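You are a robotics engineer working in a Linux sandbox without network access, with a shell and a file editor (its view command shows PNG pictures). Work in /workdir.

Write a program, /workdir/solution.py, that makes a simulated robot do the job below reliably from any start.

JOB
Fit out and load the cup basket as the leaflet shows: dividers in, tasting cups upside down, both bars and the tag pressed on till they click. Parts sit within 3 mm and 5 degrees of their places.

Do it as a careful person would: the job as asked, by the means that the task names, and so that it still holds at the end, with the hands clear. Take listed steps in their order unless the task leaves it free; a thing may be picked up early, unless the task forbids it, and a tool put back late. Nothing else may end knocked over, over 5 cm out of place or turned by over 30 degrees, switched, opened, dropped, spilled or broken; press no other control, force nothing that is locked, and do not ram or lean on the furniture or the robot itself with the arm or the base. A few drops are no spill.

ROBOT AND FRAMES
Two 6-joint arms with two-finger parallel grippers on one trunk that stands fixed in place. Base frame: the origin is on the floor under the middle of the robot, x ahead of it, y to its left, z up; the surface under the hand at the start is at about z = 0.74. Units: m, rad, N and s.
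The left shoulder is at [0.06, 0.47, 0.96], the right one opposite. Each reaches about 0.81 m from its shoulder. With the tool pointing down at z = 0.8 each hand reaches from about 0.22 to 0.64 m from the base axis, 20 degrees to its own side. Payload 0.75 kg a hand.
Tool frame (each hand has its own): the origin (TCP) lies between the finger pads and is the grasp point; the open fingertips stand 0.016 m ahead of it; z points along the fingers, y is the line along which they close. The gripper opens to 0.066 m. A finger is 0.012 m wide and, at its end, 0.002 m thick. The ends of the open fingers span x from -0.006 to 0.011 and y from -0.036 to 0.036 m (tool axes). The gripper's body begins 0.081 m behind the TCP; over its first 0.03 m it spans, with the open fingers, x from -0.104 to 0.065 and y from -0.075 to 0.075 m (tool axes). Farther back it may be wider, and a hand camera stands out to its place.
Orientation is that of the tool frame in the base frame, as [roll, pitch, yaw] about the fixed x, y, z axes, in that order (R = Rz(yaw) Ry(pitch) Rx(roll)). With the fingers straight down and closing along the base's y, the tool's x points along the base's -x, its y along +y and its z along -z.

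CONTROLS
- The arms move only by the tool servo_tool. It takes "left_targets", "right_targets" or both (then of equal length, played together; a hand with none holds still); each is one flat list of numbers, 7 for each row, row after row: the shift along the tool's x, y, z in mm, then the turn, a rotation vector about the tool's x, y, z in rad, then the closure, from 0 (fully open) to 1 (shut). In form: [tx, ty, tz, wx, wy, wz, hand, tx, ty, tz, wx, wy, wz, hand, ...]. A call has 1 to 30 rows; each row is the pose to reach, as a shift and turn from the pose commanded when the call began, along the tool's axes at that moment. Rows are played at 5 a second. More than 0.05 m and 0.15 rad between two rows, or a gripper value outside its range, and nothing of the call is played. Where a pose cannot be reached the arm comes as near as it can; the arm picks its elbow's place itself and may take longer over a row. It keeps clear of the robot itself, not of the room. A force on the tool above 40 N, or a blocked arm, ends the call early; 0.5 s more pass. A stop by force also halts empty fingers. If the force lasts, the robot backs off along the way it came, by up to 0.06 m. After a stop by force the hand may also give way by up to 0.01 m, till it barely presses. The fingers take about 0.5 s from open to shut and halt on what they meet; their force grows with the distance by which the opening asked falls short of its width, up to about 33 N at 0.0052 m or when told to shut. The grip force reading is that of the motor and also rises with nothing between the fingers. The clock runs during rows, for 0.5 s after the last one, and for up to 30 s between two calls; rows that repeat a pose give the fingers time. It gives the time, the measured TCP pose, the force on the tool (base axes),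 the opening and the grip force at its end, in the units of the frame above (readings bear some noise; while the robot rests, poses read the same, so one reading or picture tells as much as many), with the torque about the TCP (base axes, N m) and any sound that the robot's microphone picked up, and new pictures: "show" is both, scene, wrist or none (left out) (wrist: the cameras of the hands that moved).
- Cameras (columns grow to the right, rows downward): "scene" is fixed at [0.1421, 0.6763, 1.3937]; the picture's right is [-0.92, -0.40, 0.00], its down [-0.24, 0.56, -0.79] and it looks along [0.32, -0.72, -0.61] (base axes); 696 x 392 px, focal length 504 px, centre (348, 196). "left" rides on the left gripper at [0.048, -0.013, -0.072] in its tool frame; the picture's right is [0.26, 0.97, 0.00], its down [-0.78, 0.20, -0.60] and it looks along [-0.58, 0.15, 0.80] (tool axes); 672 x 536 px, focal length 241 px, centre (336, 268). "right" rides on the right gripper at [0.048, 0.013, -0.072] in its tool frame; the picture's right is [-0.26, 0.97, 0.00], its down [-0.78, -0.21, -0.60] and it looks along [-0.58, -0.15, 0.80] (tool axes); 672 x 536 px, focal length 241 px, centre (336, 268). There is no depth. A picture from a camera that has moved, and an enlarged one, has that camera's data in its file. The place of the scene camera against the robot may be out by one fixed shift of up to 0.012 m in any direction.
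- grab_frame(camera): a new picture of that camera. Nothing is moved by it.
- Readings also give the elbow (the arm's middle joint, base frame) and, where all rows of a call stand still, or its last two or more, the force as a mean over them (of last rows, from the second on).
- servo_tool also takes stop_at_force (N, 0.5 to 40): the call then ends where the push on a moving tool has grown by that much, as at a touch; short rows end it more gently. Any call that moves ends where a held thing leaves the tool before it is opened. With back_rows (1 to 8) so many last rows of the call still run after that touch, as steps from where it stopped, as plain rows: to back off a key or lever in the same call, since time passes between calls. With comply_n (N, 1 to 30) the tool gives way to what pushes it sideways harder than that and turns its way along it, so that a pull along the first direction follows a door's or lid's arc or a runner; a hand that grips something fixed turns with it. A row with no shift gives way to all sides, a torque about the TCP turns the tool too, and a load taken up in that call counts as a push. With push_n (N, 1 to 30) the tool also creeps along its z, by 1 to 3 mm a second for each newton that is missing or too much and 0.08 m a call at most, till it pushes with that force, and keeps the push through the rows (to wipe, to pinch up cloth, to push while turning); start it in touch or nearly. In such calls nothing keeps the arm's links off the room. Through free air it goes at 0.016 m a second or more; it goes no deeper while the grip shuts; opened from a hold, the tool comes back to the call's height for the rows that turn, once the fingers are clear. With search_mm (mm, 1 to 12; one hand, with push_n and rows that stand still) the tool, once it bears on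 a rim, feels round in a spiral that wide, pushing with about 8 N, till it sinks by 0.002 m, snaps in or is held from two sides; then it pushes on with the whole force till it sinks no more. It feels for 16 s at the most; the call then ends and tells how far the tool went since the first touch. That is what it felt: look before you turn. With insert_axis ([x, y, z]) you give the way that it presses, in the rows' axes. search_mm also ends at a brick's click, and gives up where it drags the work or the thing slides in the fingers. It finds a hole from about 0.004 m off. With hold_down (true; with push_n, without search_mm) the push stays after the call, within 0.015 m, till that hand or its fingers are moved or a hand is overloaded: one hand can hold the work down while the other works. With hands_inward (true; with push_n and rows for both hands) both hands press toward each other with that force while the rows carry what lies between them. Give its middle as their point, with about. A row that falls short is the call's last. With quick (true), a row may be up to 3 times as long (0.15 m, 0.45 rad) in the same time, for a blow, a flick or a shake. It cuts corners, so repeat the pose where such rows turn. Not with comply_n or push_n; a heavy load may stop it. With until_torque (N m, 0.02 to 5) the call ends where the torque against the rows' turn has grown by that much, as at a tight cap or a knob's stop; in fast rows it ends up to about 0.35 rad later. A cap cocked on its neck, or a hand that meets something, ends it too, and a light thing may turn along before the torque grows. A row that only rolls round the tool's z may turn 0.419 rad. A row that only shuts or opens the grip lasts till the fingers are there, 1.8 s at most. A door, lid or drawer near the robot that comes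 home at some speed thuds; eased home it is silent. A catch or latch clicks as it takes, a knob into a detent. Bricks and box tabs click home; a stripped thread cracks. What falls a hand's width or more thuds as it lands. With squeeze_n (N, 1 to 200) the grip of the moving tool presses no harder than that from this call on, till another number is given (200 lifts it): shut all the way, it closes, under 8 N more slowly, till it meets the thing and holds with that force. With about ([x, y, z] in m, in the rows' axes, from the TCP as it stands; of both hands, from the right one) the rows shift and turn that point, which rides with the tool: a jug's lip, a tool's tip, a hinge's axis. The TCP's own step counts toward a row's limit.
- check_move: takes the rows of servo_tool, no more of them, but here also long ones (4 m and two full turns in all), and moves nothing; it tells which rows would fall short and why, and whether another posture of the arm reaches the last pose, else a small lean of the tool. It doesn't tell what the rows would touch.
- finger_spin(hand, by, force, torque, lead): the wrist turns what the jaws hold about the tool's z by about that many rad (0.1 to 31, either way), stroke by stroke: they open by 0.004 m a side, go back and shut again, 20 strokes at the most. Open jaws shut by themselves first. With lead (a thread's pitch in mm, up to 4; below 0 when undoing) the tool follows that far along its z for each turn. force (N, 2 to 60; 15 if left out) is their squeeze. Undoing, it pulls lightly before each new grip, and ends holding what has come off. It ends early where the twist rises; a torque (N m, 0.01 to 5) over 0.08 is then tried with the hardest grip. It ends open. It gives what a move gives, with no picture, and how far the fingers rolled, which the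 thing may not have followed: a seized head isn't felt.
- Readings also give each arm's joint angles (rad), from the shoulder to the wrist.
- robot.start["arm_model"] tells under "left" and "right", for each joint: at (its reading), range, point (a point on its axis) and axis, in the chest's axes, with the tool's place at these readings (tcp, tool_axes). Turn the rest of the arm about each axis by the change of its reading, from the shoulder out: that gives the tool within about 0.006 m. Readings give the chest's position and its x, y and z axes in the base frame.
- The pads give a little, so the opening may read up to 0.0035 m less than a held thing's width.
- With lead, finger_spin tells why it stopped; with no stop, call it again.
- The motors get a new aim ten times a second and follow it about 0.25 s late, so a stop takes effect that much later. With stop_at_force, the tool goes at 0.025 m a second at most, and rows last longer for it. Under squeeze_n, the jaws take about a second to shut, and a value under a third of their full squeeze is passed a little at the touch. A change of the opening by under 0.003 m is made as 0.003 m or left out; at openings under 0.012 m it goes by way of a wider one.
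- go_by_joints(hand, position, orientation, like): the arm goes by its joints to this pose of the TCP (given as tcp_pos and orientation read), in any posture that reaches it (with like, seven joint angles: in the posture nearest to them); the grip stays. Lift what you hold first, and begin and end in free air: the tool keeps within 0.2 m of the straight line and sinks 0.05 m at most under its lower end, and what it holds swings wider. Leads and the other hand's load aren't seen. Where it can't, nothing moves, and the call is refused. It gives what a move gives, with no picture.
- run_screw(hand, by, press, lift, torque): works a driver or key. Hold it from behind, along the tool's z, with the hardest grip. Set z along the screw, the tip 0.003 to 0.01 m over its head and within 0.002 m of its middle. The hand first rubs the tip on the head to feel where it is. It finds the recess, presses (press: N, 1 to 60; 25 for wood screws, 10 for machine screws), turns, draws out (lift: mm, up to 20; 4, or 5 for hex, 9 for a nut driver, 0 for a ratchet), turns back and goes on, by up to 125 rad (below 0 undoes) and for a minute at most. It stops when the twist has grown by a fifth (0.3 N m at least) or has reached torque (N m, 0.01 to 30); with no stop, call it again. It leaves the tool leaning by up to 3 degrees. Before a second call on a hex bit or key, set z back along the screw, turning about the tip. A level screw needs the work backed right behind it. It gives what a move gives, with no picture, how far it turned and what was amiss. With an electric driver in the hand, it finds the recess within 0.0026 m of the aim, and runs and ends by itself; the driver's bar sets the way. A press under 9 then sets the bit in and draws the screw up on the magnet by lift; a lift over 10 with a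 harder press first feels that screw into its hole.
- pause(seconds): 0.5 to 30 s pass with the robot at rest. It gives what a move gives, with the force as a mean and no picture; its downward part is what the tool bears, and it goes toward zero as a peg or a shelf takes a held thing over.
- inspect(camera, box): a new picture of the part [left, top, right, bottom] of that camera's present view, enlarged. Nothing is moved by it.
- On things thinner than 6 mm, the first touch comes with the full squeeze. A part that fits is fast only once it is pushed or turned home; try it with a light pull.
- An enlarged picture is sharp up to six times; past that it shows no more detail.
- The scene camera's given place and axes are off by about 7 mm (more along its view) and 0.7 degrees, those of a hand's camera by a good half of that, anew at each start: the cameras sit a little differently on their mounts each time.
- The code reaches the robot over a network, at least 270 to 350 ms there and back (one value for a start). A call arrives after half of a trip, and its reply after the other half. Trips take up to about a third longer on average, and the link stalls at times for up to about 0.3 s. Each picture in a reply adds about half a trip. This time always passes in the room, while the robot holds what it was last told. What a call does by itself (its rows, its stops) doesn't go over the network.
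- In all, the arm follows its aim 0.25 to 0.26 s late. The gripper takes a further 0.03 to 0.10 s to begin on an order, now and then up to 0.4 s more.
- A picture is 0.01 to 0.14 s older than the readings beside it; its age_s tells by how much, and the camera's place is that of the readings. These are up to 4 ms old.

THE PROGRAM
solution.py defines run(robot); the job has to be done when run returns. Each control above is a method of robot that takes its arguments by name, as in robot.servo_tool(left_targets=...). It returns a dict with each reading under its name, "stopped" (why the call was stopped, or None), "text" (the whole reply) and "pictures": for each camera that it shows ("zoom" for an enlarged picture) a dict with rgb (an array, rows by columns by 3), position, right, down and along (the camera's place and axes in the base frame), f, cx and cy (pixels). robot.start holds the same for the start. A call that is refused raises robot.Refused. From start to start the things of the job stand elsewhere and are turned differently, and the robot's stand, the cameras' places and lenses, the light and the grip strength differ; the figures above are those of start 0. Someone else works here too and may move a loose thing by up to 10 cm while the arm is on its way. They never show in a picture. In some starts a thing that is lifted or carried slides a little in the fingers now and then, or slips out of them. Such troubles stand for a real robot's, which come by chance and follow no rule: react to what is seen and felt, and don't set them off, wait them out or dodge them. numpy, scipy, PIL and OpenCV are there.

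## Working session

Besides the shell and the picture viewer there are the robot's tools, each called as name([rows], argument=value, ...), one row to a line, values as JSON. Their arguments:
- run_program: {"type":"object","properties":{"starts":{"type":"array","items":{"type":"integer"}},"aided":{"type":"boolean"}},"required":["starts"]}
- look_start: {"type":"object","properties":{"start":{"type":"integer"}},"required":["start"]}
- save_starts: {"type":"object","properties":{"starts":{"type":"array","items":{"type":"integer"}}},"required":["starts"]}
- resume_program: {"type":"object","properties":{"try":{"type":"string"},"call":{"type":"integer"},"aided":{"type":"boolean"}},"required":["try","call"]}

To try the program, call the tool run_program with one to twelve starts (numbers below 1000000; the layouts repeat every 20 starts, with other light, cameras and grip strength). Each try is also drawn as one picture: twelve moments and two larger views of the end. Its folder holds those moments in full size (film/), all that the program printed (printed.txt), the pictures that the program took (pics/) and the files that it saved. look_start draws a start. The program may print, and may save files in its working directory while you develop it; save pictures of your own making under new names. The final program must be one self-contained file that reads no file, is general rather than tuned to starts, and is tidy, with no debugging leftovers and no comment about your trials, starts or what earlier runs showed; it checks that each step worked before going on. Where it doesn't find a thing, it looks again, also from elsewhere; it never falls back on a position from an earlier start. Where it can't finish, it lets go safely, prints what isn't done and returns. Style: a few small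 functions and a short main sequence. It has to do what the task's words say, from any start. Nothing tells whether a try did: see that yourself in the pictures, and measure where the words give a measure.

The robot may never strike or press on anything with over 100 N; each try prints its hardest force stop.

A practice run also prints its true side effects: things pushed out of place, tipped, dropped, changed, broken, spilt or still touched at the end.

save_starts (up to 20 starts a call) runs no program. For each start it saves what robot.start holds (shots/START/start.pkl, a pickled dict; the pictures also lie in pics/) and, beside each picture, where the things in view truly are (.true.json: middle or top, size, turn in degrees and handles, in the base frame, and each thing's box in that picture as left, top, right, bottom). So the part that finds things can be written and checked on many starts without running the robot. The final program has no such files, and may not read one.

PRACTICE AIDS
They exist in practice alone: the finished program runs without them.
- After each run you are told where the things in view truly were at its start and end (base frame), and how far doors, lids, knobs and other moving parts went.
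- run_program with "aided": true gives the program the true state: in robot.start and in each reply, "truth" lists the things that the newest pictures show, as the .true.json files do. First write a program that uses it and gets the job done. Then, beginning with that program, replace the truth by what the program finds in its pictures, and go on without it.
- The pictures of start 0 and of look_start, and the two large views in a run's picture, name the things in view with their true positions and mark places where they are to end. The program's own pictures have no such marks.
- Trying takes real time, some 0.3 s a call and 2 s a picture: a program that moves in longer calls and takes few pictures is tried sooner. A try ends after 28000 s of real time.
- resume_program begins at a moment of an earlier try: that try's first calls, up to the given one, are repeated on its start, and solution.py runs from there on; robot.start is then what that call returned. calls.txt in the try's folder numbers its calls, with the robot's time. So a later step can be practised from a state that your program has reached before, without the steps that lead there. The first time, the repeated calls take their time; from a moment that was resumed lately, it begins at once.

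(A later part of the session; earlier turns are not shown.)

```bash
cd /workdir; cat src/p0_head.py src/p1_shapes.py src/p2_vision.py
```

```text
"""Fit out and load the cup basket: dividers, cups, bars and tag.

Lengths are in mm and poses are 4 x 4 matrices. Things are measured by fitting the edges of
their shapes to the hand cameras' pictures; the idle hand watches the working one.
"""
import collections
import functools
import itertools

import cv2
import numpy as np
from scipy.optimize import least_squares
from scipy.spatial import ConvexHull
from scipy.spatial.transform import Rotation

inv, norm, rad = np.linalg.inv, np.linalg.norm, np.radians


class Trouble(Exception):
    """A step that did not work."""


# ---------------------------------------------------------------- poses

def pose(shift=(0, 0, 0), turn=(0, 0, 0)):
    T = np.eye(4)
    T[:3, :3], T[:3, 3] = cv2.Rodrigues(np.array(turn, float))[0], shift
    return T


def poses(twists):
    """Many poses at once, from rows of a shift and a rotation vector."""
    T = np.tile(np.eye(4), (len(twists), 1, 1))
    T[:, :3, :3], T[:, :3, 3] = Rotation.from_rotvec(twists[:, 3:]).as_matrix(), twists[:, :3]
    return T


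def flat(x=0, y=0, z=0, yaw=0):
    return pose((x, y, z), (0, 0, yaw))


def twist(T):
    """The shift and the rotation vector of a pose."""
    return np.r_[T[:3, 3], Rotation.from_matrix(T[:3, :3]).as_rotvec()]


def carry(T, points):
    return np.asarray(points) @ T[:3, :3].T + T[:3, 3]


def heading(T):
    return np.arctan2(-T[0, 1], T[1, 1])


def unit(v):
    return v / (norm(v, axis=-1, keepdims=True) + 1e-12)


def ramp(value, low, high):
    return np.clip((value - low) / (high - low), 0, 1)

# ---------------------------------------------------------------- shapes

def box(xs, ys, zs):
    return np.array(list(itertools.product(xs, ys, zs)), float)


def rounded(xs, ys, zs, radius):
    """A box with rounded edges."""
    corners, ball = box(xs, ys, zs), unit(box((0, 1), (0, 1), (0, 1))[1:])
    return (corners[:, None] + radius * np.sign(corners - corners.mean(0))[:, None] * (ball - 1)).reshape(-1, 3)


def sheet(*outline):
    """A piece of divider, from its corners along y and z."""
    return np.array([(x, y, z) for x in (-2, 2) for y, z in outline], float)


def mirrored(*pieces):
    return [piece * (1, side, 1) for piece in pieces for side in (-1, 1)]


def circle(radius, z):
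    angle = np.arange(36) * np.pi / 18
    return np.c_[radius * np.cos(angle), radius * np.sin(angle), np.full(36, z)]


def hole(middle, a, b, normal):
    """The four sides of a hole with half widths a and b, as marks."""
    corners = np.add(middle, np.array([[-1, -1], [1, -1], [1, 1], [-1, 1]]) @ [a, b])
    return [(.85 * p + .15 * q, .15 * p + .85 * q, normal) for p, q in zip(corners, np.roll(corners, 1, 0))]


class Shape:
    """Convex pieces and marks on them, kept as planes and edge points. The key is a plainer shape to search by."""

    def __init__(self, colour, pieces, marks=(), step=2.5, key=None):
        hulls = [ConvexHull(piece) for piece in pieces]
        planes = [np.unique(hull.equations.round(6), axis=0) for hull in hulls]
        self.colour, self.key = colour, key or self
        self.planes, self.firsts = np.vstack(planes), np.cumsum([0, *map(len, planes[:-1])])
        edges = [(a, b, n, n, -1) for a, b, n in marks]
        for k, hull in enumerate(hulls):
            normals = hull.equations[:, :3]
            for (i, corner), j in np.ndenumerate(hull.neighbors):
                if i < j and normals[i] @ normals[j] < .99999:
                    edges.append((*hull.points[np.delete(hull.simplices[i], corner)], normals[i], normals[j], k))
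        a, b, n1, n2, owner = (np.array(column) for column in zip(*edges))
        lengths = norm(b - a, axis=1)
        at = np.arange(step / 2, lengths.sum(), step)
        i = np.searchsorted(lengths.cumsum(), at)
        points = b[i] + (a - b)[i] * ((lengths.cumsum()[i] - at) / lengths[i])[:, None]
        buried = (self.distances(points) < .01) & (owner[i, None] != np.arange(len(pieces))) & (owner[i, None] >= 0)
        self.points, i = points[~buried.any(1)], i[~buried.any(1)]
        self.along, self.faces, self.outward = unit(b - a)[i], np.stack([n1[i], n2[i]]), unit(n1 + n2)[i]
        self.lengthwise = (abs(self.along[:, 1]) > .9) & (abs(self.points[:, 1]) < .9 * self.points[:, 1].max())
        self.sharp = (owner[i] < 0) | ((n1 * n2).sum(1)[i] < .3)

    def distances(self, points):
        """For each point and piece, about how far the point lies outside it."""
        return np.maximum.reduceat(points @ self.planes[:, :3].T + self.planes[:, 3], self.firsts, 1)

    def hides(self, points, eye):
        """Which points lie behind one of the pieces, or deep in it."""
        near, far = (p @ self.planes[:, :3].T + self.planes[:, 3] for p in (points + 2 * unit(eye - points), eye))
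        cuts = near / (near - far + 1e-9)
        enter = np.maximum.reduceat(np.where(near >= far, cuts, 0), self.firsts, 1)
        leave = np.minimum.reduceat(np.where(near < far, cuts, 1), self.firsts, 1)
        return (np.maximum(enter, 0) < leave).any(1)

    def edges_from(self, eye, i=slice(None)):
        """Which points lie on the outline and which on a crease that faces the eye."""
        first, second = (eye @ n[i].T > (n[i] * self.points[i]).sum(1) for n in self.faces)
        return first != second, first & second & self.sharp[i]


def basket_shape():
    """The basket's x runs away from the tag's holder, its y along the bars; heights count from its feet's tops."""
    pieces, marks = [box((-72, 72), (-108, 108), (0, 4))], []
    for s in (-1, 1):
        pieces += [box((s * 72, s * 76), (-112, 112), (0, 40)), box((-72, 72), (s * 108, s * 112), (0, 40)),
                   box((-103, -89), (s * 16.4, s * 20.7), (3, 29.4))]
        for k in (-1, 1):
            x = 36 * k
            pieces += [box((k * 2.3, k * 5.6), (s * 103, s * 108), (4, 38.6)),
                       box((x - 13.5, x + 13.5), (s * 112, s * 124), (0, 67)),
                       box((x - 13.5, x + 13.5), (s * 119.9, s * 124), (67, 78))]
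            for m in (-1, 1):
                pieces += [box((s * 67, s * 72), (x + m * 2.3, x + m * 5.6), (4, 38.6)),
                           box((x + m * 9.3, x + m * 13.5), (s * 109.6, s * 119.9), (67, 74.3))]
        for y in (-72, 0, 72):
            for i, j in itertools.product((-20, 0, 20), range(-22, 23, 11)):
                marks += hole((36 * s + i, y + j, 4), (7.8, 0, 0), (0, 2.8, 0), (0, 0, 1))
            for j, (x, side) in itertools.product((-18, -6, 6, 18), ((76, 1), (71.9, -1))):
                marks += hole((s * x, y + j, 23.3), (0, 3, 0), (0, 0, 8.75), (s * side, 0, 0))
    pieces += [box((-105, -76), (-21, 21), (0, 3)), box((-97.9, -94.3), (-16.4, 16.4), (3, 26.4))]
    blocks = [box((-76, 76), (-112, 112), (0, 40)), box((-104, -76), (-21, 21), (0, 31)),
              *mirrored(*(box((x - 13.5, x + 13.5), (112, 124), (0, 78)) for x in (-36, 36)))]
    feet = (0, 0, 3.5)
    return Shape('blue', np.add(pieces, feet), [(a + feet, b + feet, normal) for a, b, normal in marks], 3.5,
                 Shape('blue', np.add(blocks, feet)))


def cup_shape():
    """A cup that stands on its rim, with the edges of its band as marks."""
    band = [(p, q, unit(p * (1, 1, 0))) for ring in (circle(27.85, 9.5), circle(27.55, 13.7))
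            for p, q in zip(ring, np.roll(ring, 1, 0))]
    rings = (28.5, 0), (24.5, 58.6), (23.25, 61.55), (20.3, 62.8)
    return Shape('cream', [np.vstack([circle(*ring) for ring in rings])], band)


def long_shape():
    end, slot, top = 107.5, 20.3, 41.5
    return Shape(None, [sheet((-end, slot), (-end, 3), (3 - end, 0), (end - 3, 0), (end, 3), (end, slot)),
                        sheet((-33.6, slot), (-33.6, top - 2), (-31.6, top), (31.6, top), (33.6, top - 2), (33.6, slot))]
                 + mirrored(sheet((38.4, slot), (38.4, top - 2), (40.4, top), (end, top), (end, slot))), step=1.5)


def short_shape():
    end, slot, top = 71.4, 21, 41.5
    return Shape(None, [sheet((-end, slot), (-end, top), (end, top), (end, slot))]
                 + mirrored(sheet((2.4, slot), (2.4, 2), (4.4, 0), (end - 3, 0), (end, 3), (end, slot))), step=1.5)


def rack_shape():
    base = [box((-46.5, 46.5), (-60.3, 60.3), (0, 3))]
    pegs = mirrored(*(box((x + 3 * s, x + 7.3 * s), (45.3, 58.7), (3, 20)) for x in (-34, 0, 34) for s in (-1, 1)))
    return Shape('dark', base + pegs, key=Shape('dark', base))


def finger(side, length):
    """The corners of a finger's wedge, from its tip back by the given length."""
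    tip, back = box((-.9, 8.6), (0, side * 2.5), [16]), box((-9.8, 13.9), (side * 2.4, side * 12.6), [-9])
    return np.vstack([tip, tip + (back - tip) * length / 25])


@functools.lru_cache
def hand_shape(side, gap):
    """The fingers, the camera and the gripper's body."""
    return Shape(None, [finger(s, 97) + (0, s * gap / 2, 0) for s in (-1, 1)]
                 + [box((39, 65), (-26 * side, 0), (-93, -67)), box((-104, 45), (-75, 75), (-200, -81))], step=6)


def resting(shape, *turn):
    """The pose of a shape that is rolled over by so many degrees and set down with its middle over the origin."""
    T = pose(turn=rad(turn))
    low, high = carry(T, shape.points).min(0), carry(T, shape.points).max(0)
    return flat(*-(low + high)[:2] / 2, -low[2]) @ T


BASKET, CUP, LONG, SHORT, RACK = basket_shape(), cup_shape(), long_shape(), short_shape(), rack_shape()
BAR = Shape('orange', [rounded((-9, 9), (-118.7, 118.7), (0, 16), 1.8)])
TAG = Shape('green', [rounded((-7.5, 7.5), (-16, 16), (12, 27.8), 1.4)]
            + [box((s * 2.2, s * 7.5), (-16, 16), (0, 12)) for s in (-1, 1)], step=1)
FINGERTIPS = Shape('dark', [finger(s, 25) + (0, 33 * s, 0) for s in (-1, 1)], step=1)



# ---------------------------------------------------------------- seeing

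class Thing:
    """A shape at a pose in its holder's frame."""

    def __init__(self, shape, T, holder=None):
        self.shape, self.T, self.holder, self.doubts = shape, T, holder, 0

    def world(self):
        return self.holder.world() @ self.T if self.holder else self.T


def colour_cast(picture):
    """How a camera tints grey, from a picture of the mostly grey room."""
    rgb = picture['rgb'].reshape(-1, 3).astype(np.float32)
    logs = np.log(rgb[(rgb.min(1) > 60) & (rgb.max(1) < 245)] + 8)
    return np.median(logs - logs.mean(1, keepdims=True), 0)


class View:
    """A picture, its camera, and how much each pixel has each colour."""

    def __init__(self, picture, camera, cast):
        self.camera, self.f = camera, picture['f']
        self.centre = np.array([picture['cx'], picture['cy']]) - .5
        rgb = cv2.GaussianBlur(picture['rgb'].astype(np.float32), (0, 0), .8)
        self.image = np.sqrt(rgb / 255 + .01)
        self.clear = np.pad(np.ones(np.subtract(rgb.shape[:2], 8), np.uint8), 4)
        r, g, b = np.moveaxis(np.log(rgb + 8) - cast, 2, 0)
        grey = (r + g + b) / 3
        self.colours = {'blue': ramp(b - r, .25, .55), 'green': ramp(g - np.maximum(r, b), .12, .3),
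                        'orange': ramp(r - g, .22, .42) * ramp(r - b, .5, .8), 'dark': ramp(grey, 5.1, 4.1),
                        'cream': ramp((r + g) / 2 - b, .02, .12) * ramp(abs(r - g), .25, .15) * ramp(grey, 3.8, 4.2),
                        'light': grey}

    def relative(self, thing):
        return inv(self.camera.world()) @ thing.world()

    def pixels(self, points):
        """Where points in the camera's frame show."""
        return self.centre + self.f * points[..., :2] / np.maximum(points[..., 2:], 1)

    def blank(self, corners):
        """Rule out what lies behind a convex body, given in the camera's frame."""
        outline = cv2.convexHull(np.clip(self.pixels(corners), -2e4, 2e4).astype(np.int32))
        cv2.fillConvexPoly(self.clear, outline, 0)
        cv2.polylines(self.clear, [outline], True, 0, int(4 + self.f / 60))

    def shows(self, pixels):
        u, v = np.moveaxis(np.clip(pixels, 0, np.subtract(self.clear.shape[::-1], 1)).astype(int), -1, 0)
        return self.clear[v, u] > 0

    def sample(self, pixels, colour=None):
        image = self.colours[colour] if colour else self.image
        return cv2.remap(image, pixels.astype(np.float32), None, cv2.INTER_LINEAR, borderMode=cv2.BORDER_REPLICATE)


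def visible_edges(view, thing, scene):
    """The indices of the thing's edge points that are in sight, and which of them are on its outline."""
    shape, C = thing.shape, view.relative(thing)
    outline, crease = shape.edges_from(inv(C)[:3, 3])
    i = np.flatnonzero((outline | crease) & view.shows(view.pixels(carry(C, shape.points))))
    for other in {thing, *scene}:
        D = inv(view.relative(other))
        if other.shape.distances(D[None, :3, 3]).min() > 0:
            i = i[~other.shape.hides(carry(D @ C, shape.points[i]), D[:3, 3])]
    return i, outline[i]


def match_edges(view, thing, scene, reach):
    """Look across each visible edge point, by up to reach mm, for an edge in the picture."""
    shape, C = thing.shape, view.relative(thing)
    i, outline = visible_edges(view, thing, scene)
    points = carry(C, shape.points[i])
    at, zoom = view.pixels(points), view.f / points[:, 2]
    along = unit(view.pixels(points + shape.along[i] @ C[:3, :3].T) - at)
    across = along[:, ::-1] * (-1, 1)
    across *= np.sign(((view.pixels(points + shape.outward[i] @ C[:3, :3].T) - at) * across).sum(1) + 1e-9)[:, None]
    if not len(i):
        return i, at, across, zoom, np.zeros(0, bool)
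    step = np.maximum(reach * zoom, 2)[:, None] / 12
    offsets, half = np.arange(-13, 14) * step, np.maximum(step, .8)

    def profile(shift, colour=None):
        line = at[:, None] + (offsets + shift)[..., None] * across[:, None]
        return sum(view.sample(line + k * along[:, None], colour) for k in (-1, 0, 1)) / 3

    contrast = norm(profile(half) - profile(-half), axis=2)
    merit = np.minimum(contrast, .1) * np.exp(-1.5 * (np.arange(-13, 14) / 12) ** 2)
    if shape.colour:
        inner, outer = profile(-half - 1.5, shape.colour), profile(half + 1.5, shape.colour)
        merit *= .15 + ramp(np.where(outline[:, None], 1.2 * inner - outer, np.maximum(inner, outer)), .05, .5)
    before, here, after = contrast[:, :-2], contrast[:, 1:-1], contrast[:, 2:]
    merit = merit[:, 1:-1] * (here >= before) * (here > after) * (here > .015)
    peak = (np.arange(len(i)), merit.argmax(1))
    fine = (before - after)[peak] / (2 * np.minimum((before - 2 * here + after)[peak], -1e-9))
    found = merit[peak] > 0
    offset = np.where(found, peak[1] - 12 + fine, 0)[:, None] * step
    return i, at + offset * across, across, zoom, found


def fit(views, spreads, scene=(), reaches=(4, 2.5, 1.5, 1)):
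    """Move things and cameras, each by about its spread, till the things' edges lie on the pictures'.

    Gives the share of edge points that ended on an edge, for the thing, or the ends of one, that fits worst.
    """
    things, starts = [thing for thing in spreads if thing.shape], [thing.T for thing in spreads]
    scale = np.ravel(list(spreads.values()))
    state, free = np.zeros(len(scale)), np.flatnonzero(scale)

    def errors(state):
        for thing, T, part in zip(spreads, starts, (state * scale).reshape(-1, 2, 3)):
            thing.T = T @ pose(*part)
        return np.concatenate([((view.pixels(carry(view.relative(thing), thing.shape.points[i])) - at) * across).sum(1)
                               / (.3 + .2 * reach * zoom) for view, thing, i, at, across, zoom, _ in sights])

    for reach in reaches:
        sights = [(view, thing, *match_edges(view, thing, scene, reach)) for view in views for thing in things]
        trust = np.concatenate([sight[-1] * min(1, 150 / (1 + sight[-1].sum())) for sight in sights])
        for _ in range(3):
            error = errors(state)
            slopes = np.array([errors(state + 1e-4 * np.eye(len(state))[k]) - error for k in free]) / 1e-4
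            weighted = slopes * trust / (1 + error ** 2)
            state[free] -= np.linalg.solve(weighted @ slopes.T + np.eye(len(free)), weighted @ error + state[free])
        good = (abs(errors(state)) < 1.2) & (trust > 0)
    group = np.concatenate([2 * things.index(thing) + thing.shape.lengthwise[i] for _, thing, i, *_ in sights])
    hits, counts = (np.bincount(group, weights, 2 * len(things)).reshape(-1, 2).cumsum(1) for weights in (good, None))
    return (hits / np.maximum(counts, 8)).min()


def rate(view, shape, places, width):
    """How well the shape's outline parts its colour from the rest at each of many places."""
    if len(places) > 1000:
        return np.concatenate([rate(view, shape, half, width) for half in np.array_split(places, 2)])
    C, shape = inv(view.camera.world()) @ places, shape.key
    i = np.arange(0, len(shape.points), 1 + len(shape.points) // 300)
    outline = shape.edges_from(inv(C)[:, :3, 3], i)[0]
    (rows, columns), picked, spots = view.clear.shape, np.flatnonzero(outline), []
    for side in (-width, width):
        points = np.c_[shape.points[i] + side * shape.outward[i], np.ones(len(i))].T.astype(np.float32)
        x, y, z = ((C[:, axis].astype(np.float32) @ points).take(picked) for axis in range(3))
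        u, v = (np.clip(view.f * a / np.maximum(z, 1) + centre + .5, 0, size - 1).astype(int)
                for a, centre, size in zip((x, y), view.centre, (columns, rows)))
        spots.append(v * columns + u)
    image = view.colours[shape.colour].ravel() if shape.colour else view.image.reshape(-1, 3)
    step = image.take(spots[0], 0) - image.take(spots[1], 0)
    step = (step if shape.colour else np.minimum(8 * norm(step, axis=1), 1)) * view.clear.take(spots[1])
    return np.bincount(picked // len(i), step, len(places)) / np.maximum(outline.sum(1), 1)


def seek(views, shape, T, spread, widths):
    """The best-rated place near T, by drawing ever closer round the best of many random places."""
    random, mean, root = np.random.default_rng(0), np.zeros(6), np.diag(spread)
    for width in widths:
        twists = mean + random.normal(size=(1500, 6)) @ root
        scores = sum(rate(view, shape, T @ poses(twists), width) for view in views)
        best = twists[np.argsort(scores - .003 * norm(twists / np.add(spread, 1e-9), axis=1) ** 2)[-40:]]
        mean = best.mean(0)
        root = 1.2 * np.linalg.qr((best - mean) / len(best) ** .5, 'r')
    return T @ pose(mean[:3], mean[3:])


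def locate(views, thing, spread, scene, widths=(1, 2, 3)):
    """Fit a thing from where it is thought to be, else from likely places ever farther off; gives how well."""
    start, world, fits = thing.T, thing.world(), []
    for width in (0, *widths):
        if width:
            likely = seek(views, thing.shape, world, np.multiply(spread, width), (3, 2.5, 2, 1.5, 1))
            thing.T = start @ inv(world) @ likely
        fits.append((fit(views, {thing: spread}, scene, (4, 3, 2, 1.5, 1)) - .08 * (width > 0), thing.T))
        if fits[-1][0] > .75:
            break
    support, thing.T = max(fits, key=lambda fitted: fitted[0])
    return support


def on_table(shape, T, shift, turn):
    """The spread of a shape that can only slide and turn on the table."""
    up = abs(T[2, :3]).round()
    return np.r_[shift * (1 - up), turn * up * (1, 1, shape is not CUP)]


def scan(views, shape, middle, half, count, rest=np.eye(4), basket=None):
    """Up to count places, best first, where the shape seems to rest on the table round the middle."""
    size = np.ptp(carry(rest, shape.key.points), axis=0)
    step = np.clip(size.max() / 20, 4, 8)
    xs, ys = (np.arange(m - h, m + h, step) for m, h in zip(middle, half))
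    spots, tinted = box(xs, ys, [middle[2]]).reshape(len(xs), len(ys), 3), False
    for view, side in itertools.product(views, (-.4, -.2, .2, .4)):
        at = view.pixels(carry(inv(view.camera.world()), spots + size * (side, 0, .5)))
        tinted |= view.shows(at) & (view.sample(at, shape.colour) > .4)
    if basket:
        tinted &= (abs(carry(inv(basket.T), spots)) > (80, 120, np.inf)).any(2)
    if not tinted.any():
        return []
    spread = on_table(shape, rest, step, 3 * step / size.max())
    yaws = np.arange(-np.pi / 2, np.pi / 2, spread[3:].max() or np.pi)
    places = poses(np.array([(*spot, 0, 0, yaw) for spot in spots[tinted] for yaw in yaws])) @ rest
    scores, found = sum(rate(view, shape, places, step) for view in views), []
    while len(found) < count and scores.max() > .15:
        found.append(seek(views, shape, places[scores.argmax()], spread, (step, 3, 2)))
        scores[shape.distances(carry(inv(found[-1]), places[:, :3, 3])).min(1) < 15] = 0
    return found


def refind(views, thing, scene, widths=(1, 2, 3)):
    """Fit a thing that rests about where it was; gives how well."""
    return locate(views, thing, on_table(thing.shape, thing.world(), 3, .025), scene, widths)


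def refind_fallen(views, thing, rests, middle, scene, support):
    """Give a thing another way of resting near the middle, if that fits clearly better; tells whether it did."""
    fits = [(max(support + .15, .55), thing.T)]
    for rest in rests:
        for T in scan(views, thing.shape, middle, (30, 30), 1, rest):
            thing.T = T
            fits.append((refind(views, thing, scene, (1,)), thing.T))
    thing.T = max(fits, key=lambda fitted: fitted[0])[1]
    return thing.T is not fits[0][1]
```

```bash
cd /workdir; cat src/p3_arm.py src/p4_bench.py
```

```text
# ---------------------------------------------------------------- arms

UPPER_ARM, FOREARM, WRIST, ELBOW_OFFSET, REACH = 305.85, 300., 199.8, .196, 598
TOOL_AXES = pose(turn=(0, np.pi / 2, 0))
LEVERS, STIFFNESS = np.array([650, 650, 400, 200, 200, 120]), np.array([200, 210, 175, 50, 70, 50])


def shoulder(side):
    return np.array([60, 470 * side, 960.])


def forward(side, q):
    """The tool's pose for waist, shoulder, elbow, forearm roll, wrist pitch and wrist roll."""
    return (pose(shoulder(side), (0, 0, q[0])) @ pose(turn=(0, q[1] + ELBOW_OFFSET, 0))
            @ pose((0, 0, UPPER_ARM), (0, q[2] - ELBOW_OFFSET - np.pi / 2, 0)) @ pose((FOREARM, 0, 0), (q[3], 0, 0))
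            @ pose(turn=(0, q[4], 0)) @ pose((WRIST, 0, 0), (q[5], 0, 0)) @ TOOL_AXES)


def wrist_from_shoulder(side, T):
    return T[:3, 3] - WRIST * T[:3, 2] - shoulder(side)


def inverse(side, T, reach=UPPER_ARM + FOREARM - .01):
    """The joints for a pose or, where it is out of reach, for the nearest one with the same axes."""
    w = wrist_from_shoulder(side, T)
    bend = np.arccos((min(norm(w), reach) ** 2 - UPPER_ARM ** 2 - FOREARM ** 2) / (2 * UPPER_ARM * FOREARM))
    lean = np.arctan2(norm(w[:2]), w[2]) - np.arctan2(FOREARM * np.sin(bend), UPPER_ARM + FOREARM * np.cos(bend))
    waist = np.arctan2(w[1], w[0])
    M = inv(flat(yaw=waist) @ pose(turn=(0, lean + bend - np.pi / 2, 0))) @ T @ TOOL_AXES.T
    return np.array([waist, lean - ELBOW_OFFSET, bend + ELBOW_OFFSET, np.arctan2(M[1, 0], -M[2, 0]),
                     np.arccos(M[0, 0]), np.arctan2(M[0, 1], M[0, 2])])


def tool_pose(point, azimuth, tilt):
    """Fingers down, leaning by tilt toward the azimuth (degrees), with the camera trailing."""
    return flat(*point, rad(azimuth)) @ pose(turn=(0, np.pi - rad(tilt), 0))


def between(A, B, step):
    """Poses on the straight way from A to B, at most step mm apart."""
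    swing, shift = heading(B) - heading(A), (B - A)[:3, 3]
    turn = twist(inv(flat(yaw=swing) @ A) @ B)[3:]
    count = int(max(norm(shift), 250 * (abs(swing) + norm(turn))) / step) + 1
    return [flat(*A[:3, 3] + shift * k, swing * k) @ pose(-A[:3, 3]) @ A @ pose(turn=turn * k)
            for k in np.arange(1, count + 1) / count]


class Arm:
    """One arm, its hand and its camera. Poses are true ones: the joints' offsets are allowed for."""

    def __init__(self, robot, name):
        self.robot, self.name, self.side = robot, name, 1 if name == 'left' else -1
        self.lens, self.cast = robot.start['pictures'][name], colour_cast(robot.start['pictures'][name])
        axes = Rotation.from_euler('xyz', (-36.65, 0, 90 - 14.85 * self.side), degrees=True)
        self.mount = pose((48.4, -12.8 * self.side, -72.6), axes.as_rotvec())
        self.hand, self.rest = Thing(None, np.eye(4)), tool_pose((300, 380 * self.side, 1030), -20 * self.side, 5)
        self.offsets, self.opening, self.command, self.clicked, self.mate = np.zeros(6), 66, None, False, None
        self.read(robot.start)

    def call(self, control, **arguments):
        """Work a control and read both arms, since the idle one sags; gives why it was stopped, if it was."""
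        try:
            reply = control(**arguments)
        except self.robot.Refused as refusal:
            raise Trouble(str(refusal)) from refusal
        self.read(reply)
        self.mate.read(reply)
        self.clicked |= any(word in reply['text'] for word in ('snap', 'click'))
        return reply['stopped']

    def read(self, reply):
        turn = Rotation.from_euler('xyz', reply[self.name + '_orientation']).as_rotvec()
        self.reading = inverse(self.side, pose(np.multiply(reply[self.name + '_tcp_pos'], 1000), turn))
        self.gap, self.posture = reply[self.name + '_finger_gap'] * 1000, reply[self.name + '_joint angles']
        self.hand.T = forward(self.side, self.reading + self.offsets)
        self.hand.shape = hand_shape(self.side, round(self.gap))

    def slack(self, q):
        """Gravity and friction make a joint rest anywhere in a band: its middle and half width."""
        out = norm(wrist_from_shoulder(self.side, forward(self.side, q))[:2])
        return np.array([0, -.043 * out, -11, 0, -1, 0]) / 1000, np.array([5, 6 + .016 * out, 9, 4, 3, 5]) / 1000

    def joints(self, T):
        """What the joints read when the tool is truly at T."""
        return inverse(self.side, T, REACH) - self.offsets

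    def swing(self, T):
        """Go by the joints; after this the robot's commanded pose is known."""
        command = self.joints(T) + self.slack(self.joints(T))[0]
        T = forward(self.side, command)
        self.call(self.robot.go_by_joints, hand=self.name, position=(T[:3, 3] / 1000).tolist(), like=self.posture,
                  orientation=Rotation.from_matrix(T[:3, :3]).as_euler('xyz').tolist())
        self.command = command

    def send(self, rows, **options):
        """Play up to 30 poses; gives why the call was stopped, if it was."""
        origin = inv(forward(self.side, self.command))
        targets = [float(value) for T in rows for value in (*twist(origin @ T), 1 - self.opening / 66)]
        stopped = self.call(self.robot.servo_tool, **{self.name + '_targets': targets}, **options)
        self.command = self.reading if stopped else inverse(self.side, rows[-1])
        return stopped

    def play(self, commands, **options):
        """Play joint commands; after a stop, rise into free air and take up the commanded pose anew."""
        path = [forward(self.side, q) for q in [self.command, *commands]]
        rows = [row for A, B in zip(path, path[1:]) for row in between(A, B, 35)]
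        for first in range(0, len(rows), 30):
            stopped = self.send(rows[first:first + 30], **options)
            if stopped:
                self.send([flat(z=z) @ forward(self.side, self.command) for z in range(12, 73, 12)])
                self.swing(self.hand.T)
                raise Trouble(stopped)

    def move(self, *goals, step=28, **options):
        """Go through the goals on straight lines, leading each joint by its slack."""
        joints = [self.joints(T) for A, B in zip([self.hand.T, *goals], goals) for T in between(A, B, step)]
        commands, lead = [], 0
        for before, q in zip([self.reading, *joints], joints):
            (middle, half), lead = self.slack(q), np.clip(lead + (q - before) * LEVERS, -1, 1)
            commands.append(q + middle + lead * half)
        self.play(commands + [commands[-1]] * 2 + [q + middle], **options)

    def off(self, T):
        """How far the tool is from T; its height counts less, a turn as at the end of a bar."""
        return max(norm((self.hand.T - T)[:3, 3] * (1, 1, .6)), 110 * norm(twist(inv(self.hand.T) @ T)[3:]))

    def settle(self, T, within=1., tries=4):
        """Nudge the joints till the tool is at T."""
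        goal, extra = self.joints(T), np.zeros((3, 6))
        middle, half = self.slack(goal)
        for _ in range(tries):
            if self.off(T) < within:
                break
            short = goal - self.reading
            way = (np.sign(short) * (abs(short) * LEVERS > .4)).astype(int)
            self.play([goal + middle + way * half + extra[way, range(6)]] * 3 + [goal + middle])
            extra[way, range(6)] += abs(way) * np.clip(goal - self.reading, -.25 * half, .25 * half)

    def press(self, T, force):
        """Bear straight down with the fingertips, by sending each joint on by its share of the load."""
        q, tip = self.joints(T), (8, 0, 16)
        rise = np.array([carry(forward(self.side, q + step) - forward(self.side, q), tip)[2] for step in np.eye(6) / 1000])
        self.play([q + self.slack(q)[0] - k * force * rise / STIFFNESS for k in (.2, .4, .6, .8, 1, 1, 1, 1, .6, .3, .1)])

    def grip(self, opening, **options):
        self.opening = opening
        self.play([self.command] * 5, **options)

    def travel(self, T, height):
        """Go to T by way of the given height."""
        self.move(*(flat(z=max(0, height - P[2, 3])) @ P for P in (self.hand.T, T)), T)

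    def aim(self, point, azimuth, tilt, distance):
        """The pose from which the camera sees a point just past the fingertips; the azimuth is toward the other arm."""
        camera = tool_pose(point, -azimuth * self.side, tilt) @ pose(np.multiply((.14, 0, -.99), distance))
        return camera @ pose(-self.mount[:3, 3])

    def look(self, points=None, margin=0):
        """A view of everything, or enlarged round the given points."""
        camera = Thing(None, self.hand.T @ self.mount)
        if points is None:
            picture = self.robot.grab_frame(camera=self.name)['pictures'][self.name]
        else:
            corners = box(*zip(points.min(0) - margin, points.max(0) + margin))
            size, seen = np.array(self.lens['rgb'].shape[1::-1]), carry(inv(camera.T), corners)
            seen = np.clip(size / 2 + self.lens['f'] * seen[:, :2] / np.maximum(seen[:, 2:], 10), 0, size)
            half = size / 2 * np.clip((np.ptp(seen, axis=0) / size).max(), .25, .98)
            middle = np.clip((seen.min(0) + seen.max(0)) / 2, half, size - half)
            window = np.r_[middle - half, middle + half].round().astype(int).tolist()
            picture = self.robot.inspect(camera=self.name, box=window)['pictures']['zoom']
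        view = View(picture, camera, self.cast)
        for s in (-1, 1):
            view.blank(carry(inv(self.mount), finger(s, 85) + (0, s * self.gap / 2, 0)))
        return view

    def find_fingers(self):
        """Set the camera's mount by where the open fingertips show, against one background after another."""
        for azimuth in (0, 45, 90):
            self.move(self.aim((480, 150 * self.side, 740), azimuth, 0, 280))
            camera, picture = Thing(None, self.mount), self.robot.grab_frame(camera=self.name)
            views = [View(p, camera, self.cast) for p in (self.lens, picture['pictures'][self.name])]
            camera.T = inv(seek(views, FINGERTIPS, np.eye(4), (4, 4, 6, 0, 0, 0), (3, 2, 1))) @ camera.T
            spreads = {Thing(FINGERTIPS, np.eye(4)): np.zeros(6), camera: (2.5, 2.5, 5, .004, .004, .004)}
            if fit(views, spreads, (), (2, 1, .5)) > .38:
                self.mount = camera.T
                return
        raise Trouble(f'the {self.name} fingertips are not seen')


# ---------------------------------------------------------------- the bench

def around(T, half, top):
    """The corners of a box that stands round a pose."""
    return carry(T, box((-half[0], half[0]), (-half[1], half[1]), (0, top)))


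def sight_basket(view, middle, half):
    """The basket's pose as one view from an uncalibrated arm shows it, or None."""
    for T in scan([view], BASKET, middle, half, 2):
        T = seek([view], BASKET, T, (10, 10, 12, .06, .06, .08), (8, 6, 5, 4, 3, 3, 2, 2))
        basket = Thing(BASKET, T)
        if fit([view], {basket: (5, 5, 5, .03, .03, .03)}, (), (4, 3, 2, 2, 1.5, 1, 1, .7)) > .45:
            return basket.T


def reconcile(arms, sightings):
    """Set the joints' offsets so that all sightings show one basket, flat on the table; gives its pose."""
    spread = np.r_[rad([2, .3, .3, 4, 2, 3]), .5, .5, .7, rad([.3] * 3)]

    def errors(state):
        for arm, part in zip(arms, state[4:].reshape(2, 12) * spread):
            arm.offsets, arm.skew = part[:6], pose(part[6:9], part[9:])
        misses = [twist(inv(flat(*state[:4])) @ forward(arm.side, q + arm.offsets) @ arm.skew @ seen)
                  for arm, q, seen in sightings]
        return np.r_[np.ravel(np.divide(misses, (.7, .7, .7, .002, .002, .002))), (state[2] - 740) / 5, state[4:]]

    state = least_squares(errors, np.r_[550, 0, 740, np.zeros(25)], loss='soft_l1', f_scale=2).x
    errors(state)
    return flat(*state[:4])


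def calibrate(arms):
    """Look at the basket from several sides with each hand, and learn where the hands truly are."""
    sightings, basket = [], None
    for arm in arms:
        arm.find_fingers()
        count = 0
        for azimuth, tilt, distance in ((40, 25, 380), (65, 35, 330), (90, 28, 250), (5, 30, 250), (45, 10, 300),
                                        (75, 15, 380), (20, 20, 350)):
            middle = (560, 60, 740) if basket is None else basket[:3, 3]
            arm.move(arm.aim(middle, azimuth, tilt, distance))
            view = arm.look(around(basket, (150, 170), 70) if count else None)
            T = sight_basket(view, middle, (80, 80) if count else (200, 250))
            if T is not None:
                sightings.append((arm, arm.reading, inv(arm.hand.T) @ T))
                basket, count = reconcile(arms, sightings), count + 1
                arm.hand.T = forward(arm.side, arm.reading + arm.offsets)
            if count == 4:
                break
        else:
            raise Trouble('the basket is not found')
        arm.move(arm.rest)
    for arm in arms:
        arm.mount = arm.skew @ arm.mount
    return basket
```

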